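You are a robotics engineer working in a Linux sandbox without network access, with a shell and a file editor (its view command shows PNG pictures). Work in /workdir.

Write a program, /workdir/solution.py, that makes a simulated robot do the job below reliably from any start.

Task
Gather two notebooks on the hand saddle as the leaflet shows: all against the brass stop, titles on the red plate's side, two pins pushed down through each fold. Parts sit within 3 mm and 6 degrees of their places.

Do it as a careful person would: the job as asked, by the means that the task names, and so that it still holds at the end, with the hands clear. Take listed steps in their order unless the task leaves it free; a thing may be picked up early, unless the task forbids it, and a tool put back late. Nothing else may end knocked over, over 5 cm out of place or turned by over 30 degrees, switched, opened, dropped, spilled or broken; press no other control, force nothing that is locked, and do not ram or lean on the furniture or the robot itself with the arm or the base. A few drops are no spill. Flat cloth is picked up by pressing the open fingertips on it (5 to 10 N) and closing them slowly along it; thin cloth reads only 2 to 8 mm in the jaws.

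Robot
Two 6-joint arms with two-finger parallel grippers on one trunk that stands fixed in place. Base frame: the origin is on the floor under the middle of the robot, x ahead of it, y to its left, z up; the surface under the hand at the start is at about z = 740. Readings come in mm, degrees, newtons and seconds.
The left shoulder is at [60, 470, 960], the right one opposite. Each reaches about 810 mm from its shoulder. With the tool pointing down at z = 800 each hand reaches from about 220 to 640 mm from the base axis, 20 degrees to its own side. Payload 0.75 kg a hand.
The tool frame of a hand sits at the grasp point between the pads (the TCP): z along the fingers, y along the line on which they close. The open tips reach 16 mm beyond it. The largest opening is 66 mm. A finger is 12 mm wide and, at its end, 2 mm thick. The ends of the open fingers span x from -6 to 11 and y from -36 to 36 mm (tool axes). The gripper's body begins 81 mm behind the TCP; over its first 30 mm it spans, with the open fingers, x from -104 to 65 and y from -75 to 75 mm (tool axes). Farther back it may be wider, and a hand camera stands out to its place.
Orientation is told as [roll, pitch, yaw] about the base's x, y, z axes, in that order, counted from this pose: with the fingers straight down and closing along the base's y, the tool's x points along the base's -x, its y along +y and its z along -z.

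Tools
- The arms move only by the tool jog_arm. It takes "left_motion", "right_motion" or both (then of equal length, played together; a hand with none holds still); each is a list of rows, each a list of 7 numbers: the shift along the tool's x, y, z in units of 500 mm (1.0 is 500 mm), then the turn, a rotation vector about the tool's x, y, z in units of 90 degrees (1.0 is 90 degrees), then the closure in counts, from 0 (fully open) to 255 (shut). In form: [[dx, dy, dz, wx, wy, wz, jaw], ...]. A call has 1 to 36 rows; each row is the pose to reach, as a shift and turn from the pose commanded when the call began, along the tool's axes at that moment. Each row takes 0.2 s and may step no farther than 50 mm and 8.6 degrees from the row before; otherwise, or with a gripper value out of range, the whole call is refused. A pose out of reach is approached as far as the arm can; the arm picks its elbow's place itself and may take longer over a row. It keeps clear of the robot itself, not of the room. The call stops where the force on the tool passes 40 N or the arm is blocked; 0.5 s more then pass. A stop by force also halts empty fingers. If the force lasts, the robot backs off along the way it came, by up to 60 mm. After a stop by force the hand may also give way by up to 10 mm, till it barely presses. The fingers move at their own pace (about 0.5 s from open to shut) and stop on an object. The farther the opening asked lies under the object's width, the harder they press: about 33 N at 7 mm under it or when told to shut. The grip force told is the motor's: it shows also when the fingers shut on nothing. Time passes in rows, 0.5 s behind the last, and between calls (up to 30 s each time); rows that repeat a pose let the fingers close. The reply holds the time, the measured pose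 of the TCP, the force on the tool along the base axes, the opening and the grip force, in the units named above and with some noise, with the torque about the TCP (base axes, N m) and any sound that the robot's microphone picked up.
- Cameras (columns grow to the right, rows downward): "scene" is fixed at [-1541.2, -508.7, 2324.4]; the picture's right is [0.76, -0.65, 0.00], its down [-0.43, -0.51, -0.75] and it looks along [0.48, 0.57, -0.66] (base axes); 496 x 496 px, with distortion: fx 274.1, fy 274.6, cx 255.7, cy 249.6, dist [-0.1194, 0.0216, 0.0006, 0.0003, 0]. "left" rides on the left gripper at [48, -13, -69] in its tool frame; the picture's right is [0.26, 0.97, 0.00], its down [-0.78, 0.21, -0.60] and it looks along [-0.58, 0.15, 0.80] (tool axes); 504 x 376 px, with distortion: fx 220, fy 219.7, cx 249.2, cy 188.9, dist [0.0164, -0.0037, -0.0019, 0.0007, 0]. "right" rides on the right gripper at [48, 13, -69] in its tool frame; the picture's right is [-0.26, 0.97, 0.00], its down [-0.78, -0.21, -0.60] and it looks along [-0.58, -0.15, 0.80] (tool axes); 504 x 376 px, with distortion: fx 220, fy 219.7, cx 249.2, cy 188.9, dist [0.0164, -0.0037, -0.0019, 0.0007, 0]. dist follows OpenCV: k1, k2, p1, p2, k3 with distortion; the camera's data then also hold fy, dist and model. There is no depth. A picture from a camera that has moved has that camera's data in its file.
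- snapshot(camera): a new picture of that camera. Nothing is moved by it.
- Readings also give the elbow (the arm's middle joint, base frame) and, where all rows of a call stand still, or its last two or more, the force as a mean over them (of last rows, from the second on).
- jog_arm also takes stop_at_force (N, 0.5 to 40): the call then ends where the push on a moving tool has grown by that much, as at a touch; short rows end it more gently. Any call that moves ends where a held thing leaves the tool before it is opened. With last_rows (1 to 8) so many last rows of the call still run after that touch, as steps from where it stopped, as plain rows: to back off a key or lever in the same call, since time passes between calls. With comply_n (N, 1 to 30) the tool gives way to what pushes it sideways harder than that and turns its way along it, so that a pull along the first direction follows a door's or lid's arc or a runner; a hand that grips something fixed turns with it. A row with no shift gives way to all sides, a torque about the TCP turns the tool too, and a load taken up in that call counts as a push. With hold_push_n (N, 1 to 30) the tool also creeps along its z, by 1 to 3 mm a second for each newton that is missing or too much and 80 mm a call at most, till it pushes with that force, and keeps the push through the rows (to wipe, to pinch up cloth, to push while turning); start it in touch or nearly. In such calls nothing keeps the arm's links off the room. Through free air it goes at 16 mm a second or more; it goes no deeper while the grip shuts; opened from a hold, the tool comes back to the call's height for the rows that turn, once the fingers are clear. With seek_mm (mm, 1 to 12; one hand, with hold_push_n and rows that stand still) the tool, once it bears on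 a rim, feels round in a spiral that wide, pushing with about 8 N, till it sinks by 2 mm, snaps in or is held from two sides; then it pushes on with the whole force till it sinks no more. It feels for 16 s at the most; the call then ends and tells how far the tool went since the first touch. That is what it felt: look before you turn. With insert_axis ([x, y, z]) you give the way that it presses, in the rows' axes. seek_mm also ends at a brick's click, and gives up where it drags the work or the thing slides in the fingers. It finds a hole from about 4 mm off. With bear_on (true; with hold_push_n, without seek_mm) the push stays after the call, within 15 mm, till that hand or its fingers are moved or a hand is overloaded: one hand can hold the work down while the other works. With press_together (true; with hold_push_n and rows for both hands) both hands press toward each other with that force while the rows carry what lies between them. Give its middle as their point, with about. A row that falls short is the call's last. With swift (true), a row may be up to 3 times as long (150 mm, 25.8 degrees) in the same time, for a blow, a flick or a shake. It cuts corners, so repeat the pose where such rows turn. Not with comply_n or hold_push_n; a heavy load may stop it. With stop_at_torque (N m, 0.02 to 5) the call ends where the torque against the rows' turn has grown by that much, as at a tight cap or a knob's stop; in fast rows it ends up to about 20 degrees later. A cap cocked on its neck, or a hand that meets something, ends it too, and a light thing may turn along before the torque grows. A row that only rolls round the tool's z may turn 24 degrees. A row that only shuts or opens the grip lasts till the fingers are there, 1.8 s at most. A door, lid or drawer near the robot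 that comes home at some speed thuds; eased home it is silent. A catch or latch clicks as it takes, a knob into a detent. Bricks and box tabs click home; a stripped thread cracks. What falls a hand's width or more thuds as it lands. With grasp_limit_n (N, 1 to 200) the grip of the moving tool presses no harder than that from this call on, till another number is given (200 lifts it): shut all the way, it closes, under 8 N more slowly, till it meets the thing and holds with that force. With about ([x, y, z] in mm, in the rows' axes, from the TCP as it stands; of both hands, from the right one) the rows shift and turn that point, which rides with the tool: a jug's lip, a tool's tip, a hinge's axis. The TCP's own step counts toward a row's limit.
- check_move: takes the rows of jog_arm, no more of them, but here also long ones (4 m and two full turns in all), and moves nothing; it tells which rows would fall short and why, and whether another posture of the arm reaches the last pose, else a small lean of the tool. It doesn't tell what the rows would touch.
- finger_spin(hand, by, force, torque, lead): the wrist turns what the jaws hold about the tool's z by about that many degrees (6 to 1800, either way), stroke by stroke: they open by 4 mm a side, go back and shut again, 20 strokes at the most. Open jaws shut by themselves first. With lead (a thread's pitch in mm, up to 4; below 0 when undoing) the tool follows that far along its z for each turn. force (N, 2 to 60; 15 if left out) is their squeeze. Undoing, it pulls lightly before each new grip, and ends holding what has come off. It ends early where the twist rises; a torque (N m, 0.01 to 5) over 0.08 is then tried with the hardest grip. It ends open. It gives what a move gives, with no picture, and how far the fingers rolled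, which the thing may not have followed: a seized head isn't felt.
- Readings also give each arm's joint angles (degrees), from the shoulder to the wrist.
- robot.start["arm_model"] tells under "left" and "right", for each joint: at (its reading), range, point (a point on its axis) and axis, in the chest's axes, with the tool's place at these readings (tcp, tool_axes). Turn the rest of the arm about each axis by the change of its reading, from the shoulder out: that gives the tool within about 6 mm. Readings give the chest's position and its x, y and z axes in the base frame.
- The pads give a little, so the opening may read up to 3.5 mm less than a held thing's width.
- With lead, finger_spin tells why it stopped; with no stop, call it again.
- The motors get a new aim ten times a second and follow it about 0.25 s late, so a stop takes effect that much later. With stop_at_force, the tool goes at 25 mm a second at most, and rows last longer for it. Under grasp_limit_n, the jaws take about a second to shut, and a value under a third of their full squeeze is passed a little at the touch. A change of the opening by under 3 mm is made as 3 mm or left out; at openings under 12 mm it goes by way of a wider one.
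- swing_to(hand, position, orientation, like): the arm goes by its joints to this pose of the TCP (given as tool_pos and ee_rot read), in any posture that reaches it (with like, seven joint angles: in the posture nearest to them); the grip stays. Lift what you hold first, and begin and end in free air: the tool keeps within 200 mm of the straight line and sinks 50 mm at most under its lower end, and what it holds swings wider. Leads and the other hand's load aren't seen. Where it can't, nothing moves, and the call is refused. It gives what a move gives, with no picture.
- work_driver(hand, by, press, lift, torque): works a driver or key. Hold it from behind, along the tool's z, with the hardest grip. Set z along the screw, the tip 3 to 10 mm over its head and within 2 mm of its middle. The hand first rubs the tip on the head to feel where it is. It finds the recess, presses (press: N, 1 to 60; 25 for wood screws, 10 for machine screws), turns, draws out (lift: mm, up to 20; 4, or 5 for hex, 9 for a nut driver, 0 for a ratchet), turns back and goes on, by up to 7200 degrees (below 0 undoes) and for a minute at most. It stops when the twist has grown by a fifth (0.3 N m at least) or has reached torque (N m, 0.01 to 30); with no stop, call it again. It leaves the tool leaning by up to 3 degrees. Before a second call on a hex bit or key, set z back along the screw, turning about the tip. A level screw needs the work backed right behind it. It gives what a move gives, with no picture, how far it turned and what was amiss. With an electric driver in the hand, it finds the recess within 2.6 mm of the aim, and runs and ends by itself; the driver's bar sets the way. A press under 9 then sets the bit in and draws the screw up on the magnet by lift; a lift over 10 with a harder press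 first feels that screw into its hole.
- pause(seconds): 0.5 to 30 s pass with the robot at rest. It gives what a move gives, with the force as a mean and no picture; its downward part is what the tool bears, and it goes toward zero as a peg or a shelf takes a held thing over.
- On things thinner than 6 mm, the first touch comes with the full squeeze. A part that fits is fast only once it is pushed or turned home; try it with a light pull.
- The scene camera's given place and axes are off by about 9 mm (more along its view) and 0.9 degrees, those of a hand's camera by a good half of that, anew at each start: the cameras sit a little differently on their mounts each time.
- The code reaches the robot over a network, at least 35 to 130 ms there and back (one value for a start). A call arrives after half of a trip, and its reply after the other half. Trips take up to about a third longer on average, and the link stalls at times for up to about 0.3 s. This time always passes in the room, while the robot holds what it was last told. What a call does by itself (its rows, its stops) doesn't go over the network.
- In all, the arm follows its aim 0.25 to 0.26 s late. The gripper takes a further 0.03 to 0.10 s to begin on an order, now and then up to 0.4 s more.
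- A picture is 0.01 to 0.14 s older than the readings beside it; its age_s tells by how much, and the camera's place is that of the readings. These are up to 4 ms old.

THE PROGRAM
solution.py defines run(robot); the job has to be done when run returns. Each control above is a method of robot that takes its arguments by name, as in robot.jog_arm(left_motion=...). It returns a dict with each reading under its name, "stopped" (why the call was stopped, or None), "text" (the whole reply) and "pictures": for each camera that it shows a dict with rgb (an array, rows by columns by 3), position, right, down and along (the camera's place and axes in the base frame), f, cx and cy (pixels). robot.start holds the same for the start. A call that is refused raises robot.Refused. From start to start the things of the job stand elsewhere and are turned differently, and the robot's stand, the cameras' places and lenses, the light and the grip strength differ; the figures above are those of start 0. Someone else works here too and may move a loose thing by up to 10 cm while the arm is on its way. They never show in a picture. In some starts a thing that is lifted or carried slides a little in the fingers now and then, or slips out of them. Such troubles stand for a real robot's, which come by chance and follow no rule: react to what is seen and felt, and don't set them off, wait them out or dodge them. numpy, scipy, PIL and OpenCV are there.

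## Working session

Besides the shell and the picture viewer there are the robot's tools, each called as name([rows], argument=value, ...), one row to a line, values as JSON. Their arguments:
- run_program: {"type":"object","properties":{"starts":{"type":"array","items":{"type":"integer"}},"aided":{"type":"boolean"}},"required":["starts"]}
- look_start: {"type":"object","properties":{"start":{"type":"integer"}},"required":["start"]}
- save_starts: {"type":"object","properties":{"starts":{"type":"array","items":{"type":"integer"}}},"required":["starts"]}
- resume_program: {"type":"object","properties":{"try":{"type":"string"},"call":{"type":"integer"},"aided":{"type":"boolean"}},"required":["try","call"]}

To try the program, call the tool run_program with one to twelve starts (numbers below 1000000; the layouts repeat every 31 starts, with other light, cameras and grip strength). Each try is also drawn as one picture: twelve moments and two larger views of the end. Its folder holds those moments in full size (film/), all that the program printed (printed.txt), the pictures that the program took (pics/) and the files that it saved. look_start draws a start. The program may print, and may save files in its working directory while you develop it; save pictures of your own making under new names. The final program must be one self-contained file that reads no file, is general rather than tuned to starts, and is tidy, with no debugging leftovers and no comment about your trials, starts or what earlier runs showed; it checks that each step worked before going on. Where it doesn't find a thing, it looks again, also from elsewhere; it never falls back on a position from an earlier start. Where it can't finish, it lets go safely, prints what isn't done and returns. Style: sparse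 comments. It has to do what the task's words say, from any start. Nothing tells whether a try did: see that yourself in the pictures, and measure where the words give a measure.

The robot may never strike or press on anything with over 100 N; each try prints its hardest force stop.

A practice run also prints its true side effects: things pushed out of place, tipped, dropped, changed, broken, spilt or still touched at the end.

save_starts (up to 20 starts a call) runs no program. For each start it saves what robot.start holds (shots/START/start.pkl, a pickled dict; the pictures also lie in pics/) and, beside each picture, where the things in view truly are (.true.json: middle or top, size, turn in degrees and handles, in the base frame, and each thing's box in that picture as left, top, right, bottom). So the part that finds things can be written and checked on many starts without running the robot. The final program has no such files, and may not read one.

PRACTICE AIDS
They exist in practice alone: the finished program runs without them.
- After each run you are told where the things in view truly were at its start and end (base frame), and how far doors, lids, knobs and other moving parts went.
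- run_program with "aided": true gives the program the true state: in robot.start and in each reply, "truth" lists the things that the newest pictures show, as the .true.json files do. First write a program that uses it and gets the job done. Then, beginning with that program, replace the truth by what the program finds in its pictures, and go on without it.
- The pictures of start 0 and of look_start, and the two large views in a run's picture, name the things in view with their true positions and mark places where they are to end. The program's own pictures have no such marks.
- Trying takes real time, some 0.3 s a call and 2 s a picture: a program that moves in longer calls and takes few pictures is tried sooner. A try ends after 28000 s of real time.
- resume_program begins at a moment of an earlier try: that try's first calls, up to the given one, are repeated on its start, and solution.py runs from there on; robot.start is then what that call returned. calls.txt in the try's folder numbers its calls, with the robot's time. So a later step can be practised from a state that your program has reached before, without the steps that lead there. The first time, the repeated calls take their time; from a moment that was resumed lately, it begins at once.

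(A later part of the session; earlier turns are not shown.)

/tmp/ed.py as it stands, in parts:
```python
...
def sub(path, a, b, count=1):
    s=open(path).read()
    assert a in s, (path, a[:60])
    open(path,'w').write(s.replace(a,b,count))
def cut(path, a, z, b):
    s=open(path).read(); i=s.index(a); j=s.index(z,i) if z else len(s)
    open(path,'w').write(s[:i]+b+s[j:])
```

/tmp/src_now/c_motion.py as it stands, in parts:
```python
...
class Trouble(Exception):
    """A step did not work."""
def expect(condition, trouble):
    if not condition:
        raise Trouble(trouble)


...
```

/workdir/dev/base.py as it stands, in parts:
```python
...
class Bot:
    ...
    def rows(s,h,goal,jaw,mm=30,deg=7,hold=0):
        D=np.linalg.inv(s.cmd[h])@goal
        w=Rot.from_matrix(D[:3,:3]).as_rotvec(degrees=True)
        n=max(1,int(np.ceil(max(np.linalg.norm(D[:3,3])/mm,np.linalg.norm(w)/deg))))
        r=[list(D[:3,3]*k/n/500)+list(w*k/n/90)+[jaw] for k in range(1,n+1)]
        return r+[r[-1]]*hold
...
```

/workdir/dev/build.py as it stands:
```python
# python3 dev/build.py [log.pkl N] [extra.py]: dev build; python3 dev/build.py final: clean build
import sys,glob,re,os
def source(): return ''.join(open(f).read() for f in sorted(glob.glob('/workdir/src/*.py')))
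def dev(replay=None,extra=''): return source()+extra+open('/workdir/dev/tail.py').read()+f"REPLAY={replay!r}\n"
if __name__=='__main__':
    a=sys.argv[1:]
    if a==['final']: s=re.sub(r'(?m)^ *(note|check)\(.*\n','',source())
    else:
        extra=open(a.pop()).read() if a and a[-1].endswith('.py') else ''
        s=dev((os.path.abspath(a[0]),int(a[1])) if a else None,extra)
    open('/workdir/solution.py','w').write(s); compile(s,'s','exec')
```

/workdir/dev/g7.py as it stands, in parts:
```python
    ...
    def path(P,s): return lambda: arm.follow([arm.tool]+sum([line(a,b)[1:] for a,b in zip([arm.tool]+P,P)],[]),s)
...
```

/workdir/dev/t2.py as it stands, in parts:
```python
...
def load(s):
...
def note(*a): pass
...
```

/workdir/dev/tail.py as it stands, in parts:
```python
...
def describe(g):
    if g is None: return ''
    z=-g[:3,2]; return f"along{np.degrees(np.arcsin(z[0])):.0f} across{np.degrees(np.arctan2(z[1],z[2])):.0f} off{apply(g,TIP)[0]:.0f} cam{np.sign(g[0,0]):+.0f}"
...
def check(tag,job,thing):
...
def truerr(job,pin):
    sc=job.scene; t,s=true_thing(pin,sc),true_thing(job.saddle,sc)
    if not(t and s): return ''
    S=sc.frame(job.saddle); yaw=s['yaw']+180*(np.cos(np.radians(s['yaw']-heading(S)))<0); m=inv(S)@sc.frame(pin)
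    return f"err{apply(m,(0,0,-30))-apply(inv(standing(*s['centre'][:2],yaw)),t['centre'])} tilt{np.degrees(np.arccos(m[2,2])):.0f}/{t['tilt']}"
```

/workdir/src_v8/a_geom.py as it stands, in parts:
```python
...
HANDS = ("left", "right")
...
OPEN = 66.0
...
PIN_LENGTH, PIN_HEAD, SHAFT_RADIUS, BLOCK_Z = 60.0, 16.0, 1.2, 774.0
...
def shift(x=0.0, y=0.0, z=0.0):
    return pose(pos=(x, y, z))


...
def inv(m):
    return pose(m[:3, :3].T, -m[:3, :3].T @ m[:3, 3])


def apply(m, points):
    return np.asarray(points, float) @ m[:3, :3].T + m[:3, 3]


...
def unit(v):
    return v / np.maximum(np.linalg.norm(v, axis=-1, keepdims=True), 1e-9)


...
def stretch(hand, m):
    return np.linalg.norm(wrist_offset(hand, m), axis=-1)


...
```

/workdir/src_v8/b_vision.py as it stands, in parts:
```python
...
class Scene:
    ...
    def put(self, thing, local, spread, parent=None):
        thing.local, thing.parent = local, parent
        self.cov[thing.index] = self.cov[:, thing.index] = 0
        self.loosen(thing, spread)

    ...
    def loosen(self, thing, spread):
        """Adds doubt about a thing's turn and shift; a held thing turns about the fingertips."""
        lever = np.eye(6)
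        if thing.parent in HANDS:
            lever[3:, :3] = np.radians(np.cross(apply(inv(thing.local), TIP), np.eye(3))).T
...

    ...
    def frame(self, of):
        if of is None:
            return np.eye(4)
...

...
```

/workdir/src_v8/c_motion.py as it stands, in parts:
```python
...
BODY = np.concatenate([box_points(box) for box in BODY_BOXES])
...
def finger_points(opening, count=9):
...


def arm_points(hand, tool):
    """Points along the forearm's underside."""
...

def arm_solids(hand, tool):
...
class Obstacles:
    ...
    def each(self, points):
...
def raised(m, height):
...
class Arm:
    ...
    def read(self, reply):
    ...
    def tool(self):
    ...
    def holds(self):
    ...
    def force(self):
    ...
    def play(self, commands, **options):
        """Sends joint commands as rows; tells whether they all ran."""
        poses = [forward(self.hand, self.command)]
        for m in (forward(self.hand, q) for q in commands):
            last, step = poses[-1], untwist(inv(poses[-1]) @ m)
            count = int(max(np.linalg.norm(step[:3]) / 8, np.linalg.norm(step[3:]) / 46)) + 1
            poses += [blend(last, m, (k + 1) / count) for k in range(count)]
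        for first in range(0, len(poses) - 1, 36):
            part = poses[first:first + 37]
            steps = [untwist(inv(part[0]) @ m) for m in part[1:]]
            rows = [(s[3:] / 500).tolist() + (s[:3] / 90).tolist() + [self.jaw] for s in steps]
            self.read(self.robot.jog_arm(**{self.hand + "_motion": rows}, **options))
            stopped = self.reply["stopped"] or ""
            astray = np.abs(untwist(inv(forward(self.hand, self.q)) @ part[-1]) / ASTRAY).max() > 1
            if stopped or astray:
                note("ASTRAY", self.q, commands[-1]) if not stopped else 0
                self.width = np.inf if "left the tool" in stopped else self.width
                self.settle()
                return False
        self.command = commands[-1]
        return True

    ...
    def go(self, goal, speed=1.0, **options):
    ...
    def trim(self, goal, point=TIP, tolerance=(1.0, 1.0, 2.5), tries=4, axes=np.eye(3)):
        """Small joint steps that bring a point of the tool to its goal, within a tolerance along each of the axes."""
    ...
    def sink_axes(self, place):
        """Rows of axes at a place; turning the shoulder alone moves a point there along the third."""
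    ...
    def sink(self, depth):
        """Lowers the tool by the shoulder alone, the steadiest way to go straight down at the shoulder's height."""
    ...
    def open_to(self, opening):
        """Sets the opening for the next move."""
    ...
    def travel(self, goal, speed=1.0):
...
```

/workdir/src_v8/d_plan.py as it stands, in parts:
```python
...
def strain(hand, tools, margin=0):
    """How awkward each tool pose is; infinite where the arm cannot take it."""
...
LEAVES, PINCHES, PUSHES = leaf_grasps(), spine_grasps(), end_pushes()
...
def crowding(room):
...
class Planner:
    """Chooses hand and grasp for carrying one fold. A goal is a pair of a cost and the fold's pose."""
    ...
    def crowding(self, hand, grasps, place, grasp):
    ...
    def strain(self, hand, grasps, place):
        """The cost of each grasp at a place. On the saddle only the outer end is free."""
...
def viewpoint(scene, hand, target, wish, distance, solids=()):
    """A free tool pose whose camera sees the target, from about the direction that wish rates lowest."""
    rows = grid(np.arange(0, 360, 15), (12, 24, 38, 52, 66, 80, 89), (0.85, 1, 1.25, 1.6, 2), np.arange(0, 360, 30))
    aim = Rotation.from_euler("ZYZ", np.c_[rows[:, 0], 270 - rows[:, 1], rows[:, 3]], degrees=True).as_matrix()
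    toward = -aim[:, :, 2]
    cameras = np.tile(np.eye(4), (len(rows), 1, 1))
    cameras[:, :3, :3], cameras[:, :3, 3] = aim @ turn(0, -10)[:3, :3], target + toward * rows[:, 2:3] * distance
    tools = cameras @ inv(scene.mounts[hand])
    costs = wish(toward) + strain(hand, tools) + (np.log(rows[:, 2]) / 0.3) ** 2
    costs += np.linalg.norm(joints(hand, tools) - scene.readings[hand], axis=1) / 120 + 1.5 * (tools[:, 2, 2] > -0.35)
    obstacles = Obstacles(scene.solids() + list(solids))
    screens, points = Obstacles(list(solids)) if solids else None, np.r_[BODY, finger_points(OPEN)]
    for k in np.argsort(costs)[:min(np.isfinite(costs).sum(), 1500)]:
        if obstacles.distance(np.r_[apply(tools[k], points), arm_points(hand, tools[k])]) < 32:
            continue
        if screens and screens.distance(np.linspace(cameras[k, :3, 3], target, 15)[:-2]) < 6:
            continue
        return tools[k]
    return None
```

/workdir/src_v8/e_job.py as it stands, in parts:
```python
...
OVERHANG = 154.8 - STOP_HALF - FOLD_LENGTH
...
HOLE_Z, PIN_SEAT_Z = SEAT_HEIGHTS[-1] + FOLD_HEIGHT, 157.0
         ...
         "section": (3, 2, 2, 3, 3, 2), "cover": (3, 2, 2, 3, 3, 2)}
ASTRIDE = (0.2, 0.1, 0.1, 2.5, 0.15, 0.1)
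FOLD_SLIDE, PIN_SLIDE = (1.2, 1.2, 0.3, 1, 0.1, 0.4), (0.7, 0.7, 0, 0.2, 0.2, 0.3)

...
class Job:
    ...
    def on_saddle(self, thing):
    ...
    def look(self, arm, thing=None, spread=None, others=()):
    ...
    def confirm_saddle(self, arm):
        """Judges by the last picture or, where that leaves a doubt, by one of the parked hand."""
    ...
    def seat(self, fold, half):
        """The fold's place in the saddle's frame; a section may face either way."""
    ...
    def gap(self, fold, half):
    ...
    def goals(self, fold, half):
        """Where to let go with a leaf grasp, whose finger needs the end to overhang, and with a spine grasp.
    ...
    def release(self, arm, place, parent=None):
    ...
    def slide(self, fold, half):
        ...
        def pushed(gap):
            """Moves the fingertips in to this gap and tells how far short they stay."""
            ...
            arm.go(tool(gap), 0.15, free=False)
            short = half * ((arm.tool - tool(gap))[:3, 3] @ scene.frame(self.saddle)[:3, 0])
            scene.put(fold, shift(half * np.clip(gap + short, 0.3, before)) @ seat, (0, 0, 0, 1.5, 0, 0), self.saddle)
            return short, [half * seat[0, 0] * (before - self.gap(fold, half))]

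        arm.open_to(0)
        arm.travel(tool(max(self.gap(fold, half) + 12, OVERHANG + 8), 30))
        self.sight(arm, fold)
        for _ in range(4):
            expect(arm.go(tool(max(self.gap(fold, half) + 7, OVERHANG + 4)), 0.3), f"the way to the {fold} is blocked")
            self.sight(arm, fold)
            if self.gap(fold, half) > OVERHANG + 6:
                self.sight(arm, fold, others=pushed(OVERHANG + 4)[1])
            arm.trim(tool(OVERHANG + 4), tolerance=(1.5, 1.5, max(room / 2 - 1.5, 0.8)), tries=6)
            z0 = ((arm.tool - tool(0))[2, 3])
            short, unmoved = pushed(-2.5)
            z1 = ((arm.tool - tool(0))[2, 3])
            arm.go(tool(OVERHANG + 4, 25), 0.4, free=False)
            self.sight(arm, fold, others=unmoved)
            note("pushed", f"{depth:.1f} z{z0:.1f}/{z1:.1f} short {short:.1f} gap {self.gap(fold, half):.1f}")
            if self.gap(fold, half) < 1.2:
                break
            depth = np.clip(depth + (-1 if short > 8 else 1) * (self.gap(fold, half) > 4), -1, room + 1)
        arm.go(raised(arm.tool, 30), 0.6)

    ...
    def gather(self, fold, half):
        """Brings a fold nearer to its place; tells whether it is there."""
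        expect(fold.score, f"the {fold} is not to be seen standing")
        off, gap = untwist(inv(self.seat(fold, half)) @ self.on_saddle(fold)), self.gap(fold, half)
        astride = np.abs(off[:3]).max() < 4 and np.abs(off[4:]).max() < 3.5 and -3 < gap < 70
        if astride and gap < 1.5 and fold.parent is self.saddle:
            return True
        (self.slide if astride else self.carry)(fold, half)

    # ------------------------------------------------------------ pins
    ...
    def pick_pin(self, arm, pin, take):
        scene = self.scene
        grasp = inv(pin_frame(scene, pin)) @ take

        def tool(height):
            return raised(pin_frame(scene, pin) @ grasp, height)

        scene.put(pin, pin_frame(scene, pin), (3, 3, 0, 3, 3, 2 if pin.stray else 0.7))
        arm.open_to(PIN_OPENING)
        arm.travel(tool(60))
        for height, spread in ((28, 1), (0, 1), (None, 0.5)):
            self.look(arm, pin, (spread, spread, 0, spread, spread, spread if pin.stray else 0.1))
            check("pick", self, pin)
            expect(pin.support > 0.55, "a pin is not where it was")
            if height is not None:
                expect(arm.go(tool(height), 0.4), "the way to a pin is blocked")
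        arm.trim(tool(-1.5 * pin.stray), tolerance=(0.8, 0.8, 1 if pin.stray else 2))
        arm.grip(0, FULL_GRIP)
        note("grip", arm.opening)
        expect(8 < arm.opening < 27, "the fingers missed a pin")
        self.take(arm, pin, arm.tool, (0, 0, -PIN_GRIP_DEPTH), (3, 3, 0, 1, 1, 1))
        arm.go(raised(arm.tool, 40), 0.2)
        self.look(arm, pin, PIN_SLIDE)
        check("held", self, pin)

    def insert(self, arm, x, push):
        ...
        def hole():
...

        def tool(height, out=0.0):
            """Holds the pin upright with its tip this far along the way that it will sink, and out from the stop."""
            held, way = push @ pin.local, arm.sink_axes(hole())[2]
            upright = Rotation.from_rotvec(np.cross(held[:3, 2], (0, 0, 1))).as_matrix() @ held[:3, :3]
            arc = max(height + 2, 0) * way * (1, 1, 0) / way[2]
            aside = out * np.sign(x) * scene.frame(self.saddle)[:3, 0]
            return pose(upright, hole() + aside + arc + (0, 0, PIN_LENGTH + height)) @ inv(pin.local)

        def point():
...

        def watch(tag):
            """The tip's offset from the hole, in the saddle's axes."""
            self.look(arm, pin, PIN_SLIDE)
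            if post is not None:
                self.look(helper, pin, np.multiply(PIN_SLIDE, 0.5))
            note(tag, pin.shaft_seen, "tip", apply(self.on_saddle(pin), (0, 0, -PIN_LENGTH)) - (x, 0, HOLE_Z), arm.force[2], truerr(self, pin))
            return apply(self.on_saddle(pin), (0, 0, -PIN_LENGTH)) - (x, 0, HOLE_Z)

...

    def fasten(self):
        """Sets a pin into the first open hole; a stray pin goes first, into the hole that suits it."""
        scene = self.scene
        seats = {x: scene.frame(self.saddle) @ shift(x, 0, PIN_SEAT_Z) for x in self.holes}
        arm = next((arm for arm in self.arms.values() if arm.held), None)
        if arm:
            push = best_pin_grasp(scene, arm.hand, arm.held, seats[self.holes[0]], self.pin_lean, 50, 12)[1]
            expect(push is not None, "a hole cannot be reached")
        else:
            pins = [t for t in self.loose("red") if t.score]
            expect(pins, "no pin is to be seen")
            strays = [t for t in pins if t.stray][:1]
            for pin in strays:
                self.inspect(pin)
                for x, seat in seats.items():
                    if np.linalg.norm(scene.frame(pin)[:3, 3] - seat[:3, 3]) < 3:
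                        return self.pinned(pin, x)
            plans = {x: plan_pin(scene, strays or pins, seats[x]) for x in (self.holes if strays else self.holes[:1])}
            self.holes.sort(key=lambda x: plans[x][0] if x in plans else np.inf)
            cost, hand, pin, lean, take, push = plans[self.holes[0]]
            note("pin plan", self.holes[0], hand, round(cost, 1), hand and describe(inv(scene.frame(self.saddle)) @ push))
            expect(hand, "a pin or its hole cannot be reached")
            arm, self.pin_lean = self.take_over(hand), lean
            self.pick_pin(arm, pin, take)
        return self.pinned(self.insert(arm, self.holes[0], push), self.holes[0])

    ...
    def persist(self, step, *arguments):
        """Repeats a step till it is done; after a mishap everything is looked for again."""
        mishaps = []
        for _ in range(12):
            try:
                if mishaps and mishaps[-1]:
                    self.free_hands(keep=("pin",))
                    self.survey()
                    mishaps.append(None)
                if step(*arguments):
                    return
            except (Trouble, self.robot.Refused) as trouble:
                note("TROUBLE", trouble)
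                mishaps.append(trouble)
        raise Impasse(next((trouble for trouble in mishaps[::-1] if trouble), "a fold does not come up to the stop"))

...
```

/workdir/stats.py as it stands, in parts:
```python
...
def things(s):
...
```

```bash
cd /workdir && python3 dev/s.py 035 036 && grep -E "pin plan|near|sunk|deep|MISS|done|TROUBLE|STOPPED|grip " runs/036_start6/notes.txt | sed -E 's/\[ +/[/g; s/ +/ /g' | cut -c1-130 | head -60
```

```text
035_start0 |19 wR*4>..|42 wR2 pass19 !44 white section is not where it was! pass20$|65 wR1s..|102 wL2s..|142 yL2 ~3s.|178 yR*5.. ~9|205 bR2 ~12s.|237 bL1s.|274 tL1s..|314 pR1s...|360 PR0|409 PL0 MISS MISS MISS MISS MISS MISS !573 a pin does not find its hole!$$$ MISS MISS|643 PR0|675 PL0 END704 cpu79 :: GOOD 12 bad
035_start4 |19 wR5 ~10s....|76 wL2 !90 saddle is not where it was!$|117 wL2(27.9/25.3)s..... LEFT174|177 yL5 ~10s.|217 yR*5.. LEFT233 !233 right arm was stopped on its way!$$|273 yR*5.. ~10|306 bR2 ~12s.|339 bL2 ~9s. LEFT381...s.. LEFT419..|430 tL1s....|486 pR1 pass38 ~3s..|526 PR0|559 PR0|597 PR0|627 PL0 END667 cpu77 :: GOOD 10 bad
035_start10 |19 wR4 ~3s..|59 wL2 ~4s...|108 yL*6>.... LEFT137|140 yL2 ~3s.|177 yR*6. ~5|205 bR2 ~9s..|245 bL1s..|285 tL3 ~11(33.8/43.0)s....|341 pR1s.|375 PR1|437 PL1|496 PR0 LEFT528|532 PL0 END585 cpu69 :: GOOD 11 bad
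036_start5 |19 wL*22 !23 white section is not where it was!$|43 wL*22. ~3 LEFT65 ov6|68 wR*9>. LEFT87...|107 wL4s.|145 yL*9.. LEFT172|175 yL*20. LEFT191 !191 left arm was stopped on its way!$|213 yL*20. ~4 LEFT235(2.6/0.7)s.(1.9/-0.2)s.(1.8/-0.2)s....s..s.....|366 bR16> pass44|384 bL*15 ov-6 ov-8.(2.9/2.1)s...s.. LEFT462....|484 bL5 ov8 ov18 !488 blue section is not where it was!$|511 bL4 ov8 ~4 ov10(23.3/27.1)s.|546 pR4>|566 pL3s.|605 tL*18. ~3|631 PL0|703 PL2|734 PL0|810 PR3 !896 a pin is not down in its hole!$$|939 PR11 pass6 ASTRAY END976 cpu142 :: GOOD 8 bad
036_start6 |19 wR2s.|54 wL2 ~3 ov-8s... LEFT102(5.9/5.6)s....(2.5/1.7)s....... LEFT188.... ov4(3.3/2.7)s.... LEFT246... LEFT265.. ov4|276 yL2 ov10s........ LEFT349 ov-30s. LEFT361 ov-30s.... ov-32s. ov-30s....... LEFT462 ov-30s.........|522 yR4 ~7 ov-6(33.3/31.3)s.|556 bR2 ~11s.....(1.2/1.7)|610 bL2s. LEFT643(19.4/19.2)s............ !713 fingers find no hold on blue section!$$$s............ !853 fingers find no hold on blue section!$$$s... LEFT937.... LEFT959..... !982 fingers find no hold on blue section!$$$s....|1073 tL5 ~7(30.0/28.4)s... LEFT1111(17.7/17.0)s.. LEFT1138.. LEFT1149......(15.3/15.0)s..|1201 pR1 ~4s.(0.6/1.7)|1237 PR2 ASTRAY STOP1250 !1280 a pin is not down in its hole!$$$|1341 PNinf !1341 a pin or its hole cannot be reached!$$$|1400 PNinf !1400 a pin or its hole cannot be reached!$$$|1459 PNinf !1459 a pin or its hole cannot be reached!$$$|1518 PNinf !1518 a pin or its hole cannot be reached!$$$|1578 PNinf !1578 a pin or its hole cannot be reached!$$$|1637 PNinf !1637 a pin or its hole cannot be reached!$$$|1696 PNinf !1696 a pin or its hole cannot be reached!$$$|1755 PNinf !1755 a pin or its hole cannot be reached!$$$|1814 PNinf !1814 a pin or its hole cannot be reached!$$$|1873 PNinf !1873 a pin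 or its hole cannot be reached!$$$|1932 PNinf !1932 a pin or its hole cannot b... :: Not done, as a pin or its hole cannot be reached. Still to place: red pin, red pin, red pin, red pin / GOOD 8 bad red[  42 -203   30]a7 red[  91 -192   30]a7 red[  31 -149   30]a7 red[112 147  -6]a90
036_start17 |19 wR2(33.3/35.2)s....|77 wL2(32.0/42.2)s.|113 yL*5>.|131 yL1s...|180 yR*6>.|199 yR2 ~3s...|249 bR2 pass44s.|287 bL2s.|324 tL1 ov-38(78.3/37.2)|344 tL1 ov38s..|386 pR2s...... ov-8....|483 PL3 !524 a pin is not down in its hole!$$$|585 PL2|614 PL3|650 PR2|710 PL0 END756 cpu97 :: GOOD 11 bad
036_start18 |19 wR9s.. LEFT59(1.2/1.6)|62 wL2 ~3s..|101 yL*7.. ~7|135 yR*12>...|163 yR9s...(1.9/1.6)s.. LEFT232...|250 bR9 ~6s... LEFT297(20.6/20.8)s. LEFT312|315 bL2 ~3s.|350 pR4>|368 pL3 ASTRAY pass7 ~5s...|418 tL11>|436 tR9 ~7s ov-8.. LEFT484.. LEFT492 ov-36(15.1/1.6)s.. ov-20. ov-10 !519 teal cover is not where it was!$$$s ov-6 ov-26. !589 teal cover is not where it was!$$$s ov-6 ov-6.... LEFT678 ov-26(19.9/3.8)s ov-8.. LEFT700 ov-10|703 PL0|733 PR2 MISS !797 a pin is not down in its hole!$$$|858 PNinf !858 a pin or its hole cannot be reached!$$$|917 PNinf !917 a pin or its hole cannot be reached!$$$|976 PNinf !976 a pin or its hole cannot be reached!$$$|1035 PNinf !1035 a pin or its hole cannot be reached!$$$|1094 PNinf !1094 a pin or its hole cannot be reached!$$$|1153 PNinf !1153 a pin or its hole cannot be reached!$$$|1212 PNinf !1212 a pin or its hole cannot be reached!$$$|1271 PNinf !1271 a pin or its hole cannot be reached!$$$|1330 PNinf !1330 a pin or its hole cannot be reached!$$$|1389 PNinf !1389 a pin or its hole cannot be reached!$$$|1448 PNinf !1448 a pin or its hole cannot be reached! END1450 cpu331 :: Not done, as a pin or its hole cannot be reached. Still to place: red pin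, red pin, red pin / GOOD 7 bad white[-78  -1  84]a0 yellow[-76   0  88]a0 red[  23 -170   -6]a90 red[106 118  30]a4
036_start23 |19 wR5s.. LEFT60..(8.1/5.2)s ov10.|86 wL2s.|122 yL*5>.|139 yL2s.|177 yR*5>.|198 yR2s. LEFT233 ov-32(36.7/34.3)s..(2.1/0.2)s... LEFT285..|296 bR2 pass13 ~3s... ov4(1.9/3.2)s.|357 bL2s... LEFT397s.|413 tL*5... LEFT436 !436 left arm was stopped on its way!$$$ !494 teal cover is not to be seen standing!$$$ !548 teal cover is not to be seen standing!$$$ !602 teal cover is not to be seen standing!$$$ !656 teal cover is not to be seen standing!$$$ !710 teal cover is not to be seen standing!$$$ !764 teal cover is not to be seen standing!$$$ !818 teal cover is not to be seen standing!$$$ !872 teal cover is not to be seen standing!$$$ !926 teal cover is not to be seen standing!$$$ !980 teal cover is not to be seen standing!$$$ !1034 teal cover is not to be seen standing! END1035 cpu228 :: ot to be seen standing. Still to place: teal cover, purple cover, red pin, red pin, red pin, red pin / GOOD 5 bad white[78  0 84]a0 teal[-280 -751 -737]a117 purple[290 -59  43]a0 red[ -24 -186   30]a4
[102] STOPPED stopped in row 9 (left hand): the held thing left the tool; the commanded pose is now the measured one
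[188] STOPPED stopped in row 3 (left hand): the held thing left the tool; the commanded pose is now the measured one
[246] STOPPED stopped in row 3 (left hand): the held thing left the tool; the commanded pose is now the measured one
[265] STOPPED stopped in row 4 (left hand): the held thing left the tool; the commanded pose is now the measured one
[349] STOPPED stopped in row 4 (left hand): the held thing left the tool; the commanded pose is now the measured one
[361] STOPPED stopped in row 5 (left hand): the held thing left the tool; the commanded pose is now the measured one
[462] STOPPED stopped in row 5 (left hand): the held thing left the tool; the commanded pose is now the measured one
[643] STOPPED stopped in row 8 (left hand): the held thing left the tool; the commanded pose is now the measured one
[713] TROUBLE the fingers find no hold on the blue section
[853] TROUBLE the fingers find no hold on the blue section
[937] STOPPED stopped in row 4 (left hand): the held thing left the tool; the commanded pose is now the measured one
[959] STOPPED stopped in row 4 (left hand): the held thing left the tool; the commanded pose is now the measured one
[982] TROUBLE the fingers find no hold on the blue section
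[1111] STOPPED stopped in row 9 (left hand): the held thing left the tool; the commanded pose is now the measured one
[1138] STOPPED stopped in row 4 (left hand): the held thing left the tool; the commanded pose is now the measured one
[1149] STOPPED stopped in row 4 (left hand): the held thing left the tool; the commanded pose is now the measured one
[1237] pin plan 39.0 right 2.5 along36 across-37 off39 cam+1
[1248] grip 11.4
[1250] STOPPED stopped (right hand): the force on the tool passed its limit at 40 N (the readings are from after the stop); the co
[1258] near 8 tip [-1.9 3.3 17.6] 0.0
[1268] near 8 tip [-0.8 0.3 6.1] -0.9
[1271] sunk 7 tip [1.2 0.8 -9.5] -1.0
[1274] deep 5 tip [-2.7 3.4 -15.2] 4.6
[1279] done red sup0.00/30 S1.00/28 est[39.0 0.1 127.5] rpy[0.0 -0.0 0.0] true[111.8 147.5 -6.0] y-35 t90
[1280] TROUBLE a pin is not down in its hole
[1341] pin plan 39.0 None inf None
[1341] TROUBLE a pin or its hole cannot be reached
[1400] pin plan 39.0 None inf None
[1400] TROUBLE a pin or its hole cannot be reached
[1459] pin plan 39.0 None inf None
[1459] TROUBLE a pin or its hole cannot be reached
[1518] pin plan 39.0 None inf None
[1518] TROUBLE a pin or its hole cannot be reached
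[1578] pin plan 39.0 None inf None
[1578] TROUBLE a pin or its hole cannot be reached
[1637] pin plan 39.0 None inf None
[1637] TROUBLE a pin or its hole cannot be reached
[1696] pin plan 39.0 None inf None
[1696] TROUBLE a pin or its hole cannot be reached
[1755] pin plan 39.0 None inf None
[1755] TROUBLE a pin or its hole cannot be reached
[1814] pin plan 39.0 None inf None
[1814] TROUBLE a pin or its hole cannot be reached
[1873] pin plan 39.0 None inf None
[1873] TROUBLE a pin or its hole cannot be reached
[1932] pin plan 39.0 None inf None
[1932] TROUBLE a pin or its hole cannot be reached
```

```bash
cd /workdir && grep -E "pin plan|near|sunk|deep|MISS|done|TROUBLE|STOPPED|grip " runs/036_start18/notes.txt | sed -E 's/\[ +/[/g; s/ +/ /g' | cut -c1-130 | head -50
```

```text
[59] STOPPED stopped in row 12 (left hand): the held thing left the tool; the commanded pose is now the measured one
[232] STOPPED stopped in row 4 (left hand): the held thing left the tool; the commanded pose is now the measured one
[297] STOPPED stopped in row 5 (left hand): the held thing left the tool; the commanded pose is now the measured one
[312] STOPPED stopped in row 12 (left hand): the held thing left the tool; the commanded pose is now the measured one
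[484] STOPPED stopped in row 3 (left hand): the held thing left the tool; the commanded pose is now the measured one
[492] STOPPED stopped in row 12 (left hand): the held thing left the tool; the commanded pose is now the measured one
[519] TROUBLE the teal cover is not where it was
[589] TROUBLE the teal cover is not where it was
[678] STOPPED stopped in row 6 (left hand): the held thing left the tool; the commanded pose is now the measured one
[700] STOPPED stopped in row 8 (left hand): the held thing left the tool; the commanded pose is now the measured one
[703] pin plan 39.0 left 0.5 along28 across11 off39 cam+1
[712] grip 11.6
[721] near 10 tip [-1.0 -0.9 8.1] 1.1
[724] sunk 7 tip [1.4 0.4 -16.2] -0.7
[727] deep 6 tip [0.6 0.1 -21.3] -0.8
[732] done red sup1.00/26 S0.93/71 est[38.4 0.8 126.4] rpy[-0.1 0.1 0.0] true[38.5 0.6 127.0] y-9 t2
[733] pin plan -39.0 right 1.8 along-7 across45 off-39 cam-1
[743] grip 11.6
[752] near 5 tip [3.7 -0.3 14.4] 0.6
[761] near 6 tip [-0.2 0.4 5.2] 0.3
[765] near 7 tip [-0.1 0.0 4.7] 0.2
[768] sunk 7 tip [-0.4 -0.3 -7.8] 2.0
[771] deep 3 tip [0.6 -2.1 -13.6] -0.2
[771] MISS True 0.5
[774] near 5 tip [0.1 -0.0 10.9] -3.4
[779] near 5 tip [-0.2 -0.9 8.7] 0.9
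[785] near 5 tip [-1.1 -0.8 7.0] -0.4
[788] sunk 5 tip [-1.4 -0.1 -10.3] 1.2
[791] deep 3 tip [-2.3 -3.4 -20.9] 4.0
[796] done red sup0.00/28 S1.00/20 est[-39.2 0.0 126.8] rpy[0.0 0.0 0.0] true[38.5 0.6 127.0] y-9 t2
[797] TROUBLE a pin is not down in its hole
[858] pin plan -39.0 None inf None
[858] TROUBLE a pin or its hole cannot be reached
[917] pin plan -39.0 None inf None
[917] TROUBLE a pin or its hole cannot be reached
[976] pin plan -39.0 None inf None
[976] TROUBLE a pin or its hole cannot be reached
[1035] pin plan -39.0 None inf None
[1035] TROUBLE a pin or its hole cannot be reached
[1094] pin plan -39.0 None inf None
[1094] TROUBLE a pin or its hole cannot be reached
[1153] pin plan -39.0 None inf None
[1153] TROUBLE a pin or its hole cannot be reached
[1212] pin plan -39.0 None inf None
[1212] TROUBLE a pin or its hole cannot be reached
[1271] pin plan -39.0 None inf None
[1271] TROUBLE a pin or its hole cannot be reached
[1330] pin plan -39.0 None inf None
[1330] TROUBLE a pin or its hole cannot be reached
[1389] pin plan -39.0 None inf None
```

```bash
cd /workdir && cat > /tmp/p1.py <<'EOF'
import sys; sys.path.insert(0,'dev')
from ed import sub, cut
J='src/e_job.py'
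# gentler push
sub(J,'''        for _ in range(4):
            expect(arm.go(tool(max(self.gap(fold, half) + 7, OVERHANG + 4)), 0.3)''','''        for attempt in range(4):
            expect(arm.go(tool(max(self.gap(fold, half) + 7, OVERHANG + 4)), 0.3)''')
sub(J,'''            z0 = ((arm.tool - tool(0))[2, 3])
            short, unmoved = pushed(-2.5)
            z1 = ((arm.tool - tool(0))[2, 3])
''','''            note("z0", round((arm.tool - tool(0))[2, 3], 1))
            short, unmoved = pushed(-1.5 - 0.7 * attempt)
            note("z1", round((arm.tool - tool(0))[2, 3], 1), arm.force)
''')
sub(J,'''f"{depth:.1f} z{z0:.1f}/{z1:.1f} short''','''f"{depth:.1f} short''')
# accepted folds
sub(J,'''        if astride and gap < 1.5 and fold.parent is self.saddle:
            return True
''','''        if astride and gap < 1.5 and fold.parent is self.saddle:
            self.scene.put(fold, shift(half * 0.6) @ self.seat(fold, half), (0, 0, 0, 0.7, 0, 0), self.saddle)
            return True
''')
# drawing a pin
sub(J,'''        arm.go(raised(arm.tool, 40), 0.2)
        self.look(arm, pin, PIN_SLIDE)
        check("held", self, pin)
''','''        self.draw(arm, pin)

    def draw(self, arm, pin):
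        """Lifts a pin out of its block, without forcing one that jams."""
        start = arm.tool
        for _ in range(5):
            if arm.go(raised(start, 40), 0.2, stop_at_force=22) or arm.tool[2, 3] > start[2, 3] + 28:
                self.look(arm, pin, PIN_SLIDE)
                check("held", self, pin)
                return
        arm.go(start, 0.1, free=False)
        self.release(arm, pin.origin)
        arm.go(raised(start, 50), 0.4)
        raise Trouble("a pin sticks in its block")
''')
cut(J,'''        def watch(tag):''','''    def fasten(self):''','''        def watch(tag, scale=1.0):
            """The tip's offset from the hole, in the saddle's axes."""
            if post is not None:
                self.look(helper, pin, scale * np.array(PIN_SLIDE))
                note("helper", pin.shaft_seen, f"{pin.support:.2f}/{pin.samples}", apply(self.on_saddle(pin), (0, 0, -PIN_LENGTH)) - (x, 0, HOLE_Z))
            self.look(arm, pin, scale * np.array(PIN_SLIDE) * (1 if post is None else 0.5))
            note(tag, pin.shaft_seen, f"{pin.support:.2f}/{pin.samples}", "tip", apply(self.on_saddle(pin), (0, 0, -PIN_LENGTH)) - (x, 0, HOLE_Z), arm.force[2], truerr(self, pin))
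            return apply(self.on_saddle(pin), (0, 0, -PIN_LENGTH)) - (x, 0, HOLE_Z)

        def descend(aim):
            """Takes the tip down by stages for as long as it stays inside; tells where it got to."""
            arm.sink(apply(arm.tool, point())[2] - hole()[2] + 12)
            off = watch("sunk")
            if off[2] > -6 or abs(off[1]) > 2.9 or abs(off[0]) > 4.5:
                return False, off
            arm.go(tool(-23, aim / 2), 0.1, free=False)
            off = watch("deep")
            if off[2] > -14.5 or abs(off[1]) > 2.6:
                return False, off
            for height in (-32, -46, -50, -54):
                arm.go(tool(height), 0.1, free=False)
                if height < -40:
                    off = watch("full", 2)
                    if off[2] < -40 or abs(off[1]) > 4:
                        break
            return off[2] < -30 and abs(off[1]) < 4 and pin.support > 0.5, off

        arm.travel(tool(30))
        scene.loosen(self.saddle, JOLT)
        self.look(arm, pin, np.multiply(PIN_SLIDE, 2))
        self.confirm_saddle(arm)
        own = unit(((push @ scene.mounts[arm.hand])[:3, 3] - hole()) * (1, 1, 0))

        def wish(ways):
            return 2 / np.maximum(1 - (unit(ways[:, :2]) @ own[:2]) ** 2, 0.01) + (np.maximum(ways[:, 2] - 0.5, 0) / 0.25) ** 2

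        post = viewpoint(scene, helper.hand, hole() + (0, 0, 12), wish, 150, arm_solids(arm.hand, tool(0)) + arm_solids(arm.hand, tool(-42)))
        if post is not None:
            helper.open_to(OPEN)
            helper.travel(post)
            note("post", apply(inv(scene.frame(self.saddle)), (post @ scene.mounts[helper.hand])[:3, 3]) - (x, 0, HOLE_Z), "own", own @ scene.frame(self.saddle)[:3, :3] * 10)
            self.look(helper, pin, PIN_SLIDE)
        aim = np.array([0.5 * np.sign(x), 0])
        for attempt in range(9):
            expect(attempt < 8, "a pin does not find its hole")
            arm.go(tool(9, aim), 0.2)
            for number in range(8):
                height = watch("near", 4 if attempt and not number else 1)[2]
                miss = apply(tool(height, aim), point()) - apply(arm.tool, point())
                if np.linalg.norm(miss) < 0.8 and 1.5 < height < 15:
                    break
                arm.trim(tool(8, aim), point(), (0.55, 0.55, 5), 8, arm.sink_axes(hole()))
            down, off = descend(aim)
            if down:
                break
            note("MISS", aim)
            # A lower fold that holds the pin up can only lie farther from the stop.
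            aim = np.array([np.sign(x) * ((abs(aim[0]) + 0.9 * (off[2] < -2.5)) % 2.8), np.clip(aim[1] / 2 - off[1] / 3, -1.2, 1.2)])
        self.release(arm, shift(x, 0, PIN_SEAT_Z), self.saddle)
        arm.go(raised(arm.tool, 35), 0.4)
        self.look(arm, pin, (1, 1, 0, 0.7, 0.7, 1.5))
        check("done", self, pin)
        arm.go(raised(arm.tool, 30), 0.6)
        expect(pin.support > 0.55 and np.linalg.norm(pin.local[:3, 3] - (x, 0, PIN_SEAT_Z)) < 4, "a pin is not down in its hole")
        return pin

''')
sub(J,'''        def tool(height, out=0.0):
            """Holds the pin upright with its tip this far along the way that it will sink, and out from the stop."""''','''        def tool(height, aim=(0, 0)):
            """Holds the pin upright with its tip this far along the way that it will sink."""''')
sub(J,'''            aside = out * np.sign(x) * scene.frame(self.saddle)[:3, 0]
''','''            aside = scene.frame(self.saddle)[:3, :2] @ aim
''')
sub(J,'''ASTRIDE = (0.2, 0.1, 0.1, 2.5, 0.15, 0.1)
''','''ASTRIDE, JOLT = (0.2, 0.1, 0.1, 2.5, 0.15, 0.1), (0.1, 0.1, 0.4, 1.2, 1.2, 0.3)
''')
sub('src/d_plan.py','(np.log(rows[:, 2]) / 0.3) ** 2','(np.log(rows[:, 2]) / 0.25) ** 2')
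sub('src/c_motion.py','''                self.width = np.inf if "left the tool" in stopped else self.width
''','''                self.width = np.inf if "left the tool" in stopped else self.width
                for thing in self.scene.things[:2] if "force" in stopped else ():
                    self.scene.loosen(thing, (0, 0, 0.7, 3, 3, 0))
''')
# giving up
sub(J,'''                mishaps.append(trouble)
        raise''','''                mishaps.append(str(trouble))
                if mishaps.count(mishaps[-1]) > 3:
                    break
        raise''')
EOF
python3 /tmp/p1.py && sed -i 's/DRAGS/PUSHES/' dev/t2.py && grep -rn "stop_at_force\|stopped" runs/0[01]*/printed.txt | grep -i "grown\|touch" | head -3; (OMP_NUM_THREADS=1 python3 dev/t2.py 0 1 2 3 4 5 6 7 8 9 10 11 12 13 14 15 > /tmp/a.txt & OMP_NUM_THREADS=1 python3 dev/t2.py 16 17 18 19 20 21 22 23 24 25 26 27 28 29 30 > /tmp/b.txt; wait; cat /tmp/a.txt /tmp/b.txt)
```

```text
0 wR*5>53>R2 wL2 yL2 yR*6 bR2 bL1 tL1 pR1 6s
1 wR1 wL2 yL*16 yR*8>107>R4 bR2 bL1 pR5>161>L4 tL*8>94>R4[n80] 39s
2 wR1 wL2 yL2 yR*5>15>R3 bR2 bL1 tL*5 pR1 12s
3 wR*9 wL2 yL*6 yR*6 bR1 bL2 tL2>128>L1 pR1 12s
4 wR6 wL2 yL5 yR*5 bR1 bL2 tL1 pR1 7s
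5 wL*22[t15][h192](r12) wR*9>206>L4 yL*11 yL*20[t16](r12) bR16>282>L*15(r6) bL5 pR5>213>L5 tL*18(r6) 67s
6 wR3 wL2(r8) yL2(r8) yR5(r8) bR2 bL2(r8) tL4(r8) pR1 3s
7 wR*5[r-2]>69>R1 wL2 yL4 yR*5 bR2 bL1 tL*6[n76] pR2>27>R1 12s
8 wR*6>61>R2 wL2 yL3 yR*7(r6) bR2 bL1 tL1 pR2>77>R2 17s
9 wR*6>100>R2 wL2(r8) yL*5>63>L2(r8) yR*7>65>R4 bR4(r8) bL1 tL3>137>L2 pR2 26s
10 wR4 wL2 yL*6>41>L2 yR*6[n78] bR2 bL1 tL3 pR1 8s
11 wR2(r8) wL3(r8) yL*4>4>L2 yR*5 bR3 bL2 pR5>134>L4[n80] tL5>28>L2>125>R2 27s
12 wR*5>10>R1 wL*5>79>L2 yL2 yR*7[n79] bR2 bL1 tL1 pR1 16s
13 wR*9(r6) wL2 yL3 yR5(r8) bR2 bL2 pR4>137>L4[n85] tL5>41>R4[n81] 18s
14 wFAIL wL2(r8) yL*24[t19](r12) yR*8>24>R4(r8) bR4(r8) bL2(r8) tL2(r8) pR3(r8) 34s
15 wR3 wL2 yL*5>74>L2 yR*5 bR2 bL2 tL*5>38>L2 pR1 10s
16 wR2(r8) wL2 yL*6 yR*5 bR2 bL2 tL*4>17>L1 pR2>56>R1 11s
17 wR2 wL2(r8) yL*5>81>L1 yR*5>69>R2 bR2 bL2 tL1 pR2 11s
18 wR9[t24](r24) wL2 yL*5>53>L2(r8) yR*12>46>R9[t24](r24) bR9[t24](r24) bL2 pR3>225>L2[n80] tL11[n86]>343>R9[t24](r24) 43s
19 wR2 wL4(r8) yL2(r8) yL*6 bR2 bL1 pR3>180>L3 tL3[n96]>338>R2 18s
20 wR*5>60>R2 wL2 yL*6 yR*5 bR2 bL1 tL2 pR1 7s
21 wR5 wL2 yL3 yR*5 bR1 bL1 tL1 pR2 3s
22 wR*5>55>R2 wL2 yL4 yR3[n78] bR2 bL2 tL2>84>L1 pR1 9s
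23 wR6 wL2 yL*5>63>L2 yR*5>25>R2 bR2 bL2 tL*5 pR1 22s
24 wR*6 wL3(r8) yL4(r8) yR*5 bR2 bL2(r8) pR4>232>L4[n77](r8) tL*8>59>R5 23s
25 wR2 wL2(r8) yL*6 yR5 bR2 bL4 tL1 pR1 9s
26 wR*7 wL3(r8) yL2 yR*4 bR2(r8) bL3 pR5>107>L4 tL4>46>R3[n80] 18s
27 wR1 wL2 yL1 yR*7(r6) bR2 bL1 tL*4>30>L1 pR1 8s
28 wR*4>17>R1 wL3 yL1[r-1] yR*5 bR1 bL1 tL1 pR1 7s
29 wR2 wL2 yL*5>80>L1 yR*6[n76] bR2 bL2 tL*4>23>L1 pR1 10s
30 wR*4>37>R2 wL2 yL*5>71>L1 yR*5 bR2 bL1 tL4 pR2>50>R1 13s
```

```bash
cd /workdir && cat > /tmp/q1.py <<'EOF'
import sys; sys.path[:0]=['.','dev']
src=open('dev/t2.py').read().split("if __name__")[0]; exec(src)
for s,col in ((5,'white'),(14,'white'),(18,'white'),(13,'white'),(24,'white'),(26,'white')):
  sc,job=load(s); S=sc.frame(job.saddle); lh=1 if S[1,0]>0 else -1; half=-lh
  fold=sorted([t for t in sc.things if t.colour==col],key=lambda t:t.local[1,3])[0]
  P=Planner(sc,fold); goals=job.goals(fold,half)[0]; o=[]
  for hand in HANDS:
    for extra,g in goals:
      c=extra+LEAVES.costs+P.strain(hand,LEAVES,g)
      for k in np.flatnonzero(np.isfinite(c)): o.append((c[k],hand,k,g))
  o.sort(key=lambda r:r[0]); print(s,len(o),'min stretch',min(stretch('right',g@LEAVES.holds[LEAVES.holds[:,0,3]*apply(inv(g),P.stop)[0]<0]).min() for e,g in goals).round())
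  for c,hand,k,g in o[:3]:
    t=g@LEAVES.holds[k]; m=inv(S)@g
    ds=P.all.each(np.r_[apply(t,BODY),arm_points(hand,t)]).min(0); fs=P.all.each(apply(t,finger_points(12))).min(0)
    print('  ',round(c,1),hand,describe(LEAVES.holds[k]),'gap',round(abs(m[0,3])-74),'roll',round(np.degrees(np.arcsin(m[1,2]))),'str',stretch(hand,t).round(),'crowd',round(P.crowding(hand,LEAVES,g,LEAVES.holds[k]),1),ds.argmin(),ds.min().round(),fs.argmin(),fs.min().round(),len(fs))
  st=sc.frame(fold)
  print('   pick leaf',min((LEAVES.costs+strain('right',st@LEAVES.takes))).round(1),'spine',min((PINCHES.costs+strain('right',st@PINCHES.takes))).round(1))
EOF
OMP_NUM_THREADS=1 python3 /tmp/q1.py
```

```text
5 0 min stretch 601.0
   pick leaf 0.1 spine 2.3
14 920 min stretch 530.0
   1.9 right along-50 across20 off-64 cam+1 gap 32 roll -8 str 575.0 crowd inf 10 1.0 2 12.0 25
   1.9 right along50 across-20 off64 cam-1 gap 32 roll -8 str 575.0 crowd inf 10 1.0 2 12.0 25
   1.9 right along-50 across20 off-64 cam+1 gap 32 roll -8 str 571.0 crowd 2.4 10 11.0 2 12.0 25
   pick leaf 0.7 spine 5.8
18 42 min stretch 575.0
   7.1 right along-32 across20 off-65 cam+1 gap 32 roll 24 str 581.0 crowd 0.7 19 44.0 2 12.0 26
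   7.1 right along32 across-20 off65 cam-1 gap 32 roll 24 str 581.0 crowd 0.7 19 44.0 2 12.0 26
   7.9 right along-32 across20 off-69 cam+1 gap 32 roll 24 str 575.0 crowd 0.1 19 51.0 2 16.0 26
   pick leaf 0.1 spine 4.0
13 3374 min stretch 410.0
   0.0 right along-40 across20 off-65 cam+1 gap 32 roll 0 str 484.0 crowd 2.2 10 12.0 10 10.0 26
   0.0 right along40 across-20 off65 cam-1 gap 32 roll 0 str 484.0 crowd 2.2 10 12.0 10 10.0 26
   0.1 right along40 across20 off65 cam-1 gap 32 roll 0 str 551.0 crowd inf 10 13.0 10 3.0 26
   pick leaf 0.0 spine 2.0
24 3330 min stretch 345.0
   0.0 right along-40 across-20 off-65 cam+1 gap 32 roll 0 str 454.0 crowd inf 8 2.0 2 12.0 26
   0.0 right along40 across20 off65 cam-1 gap 32 roll 0 str 454.0 crowd inf 8 2.0 2 12.0 26
   0.1 right along-40 across-20 off-65 cam+1 gap 32 roll 0 str 457.0 crowd inf 8 7.0 2 12.0 26
   pick leaf 0.0 spine 2.0
26 3474 min stretch 352.0
   0.0 right along-40 across-20 off-65 cam+1 gap 32 roll 0 str 484.0 crowd inf 10 -2.0 10 -1.0 26
   0.0 right along-40 across20 off-65 cam+1 gap 32 roll 0 str 423.0 crowd inf 10 -4.0 10 3.0 26
   0.0 right along40 across-20 off65 cam-1 gap 32 roll 0 str 423.0 crowd inf 10 -4.0 10 3.0 26
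   pick leaf 0.0 spine 2.0
```

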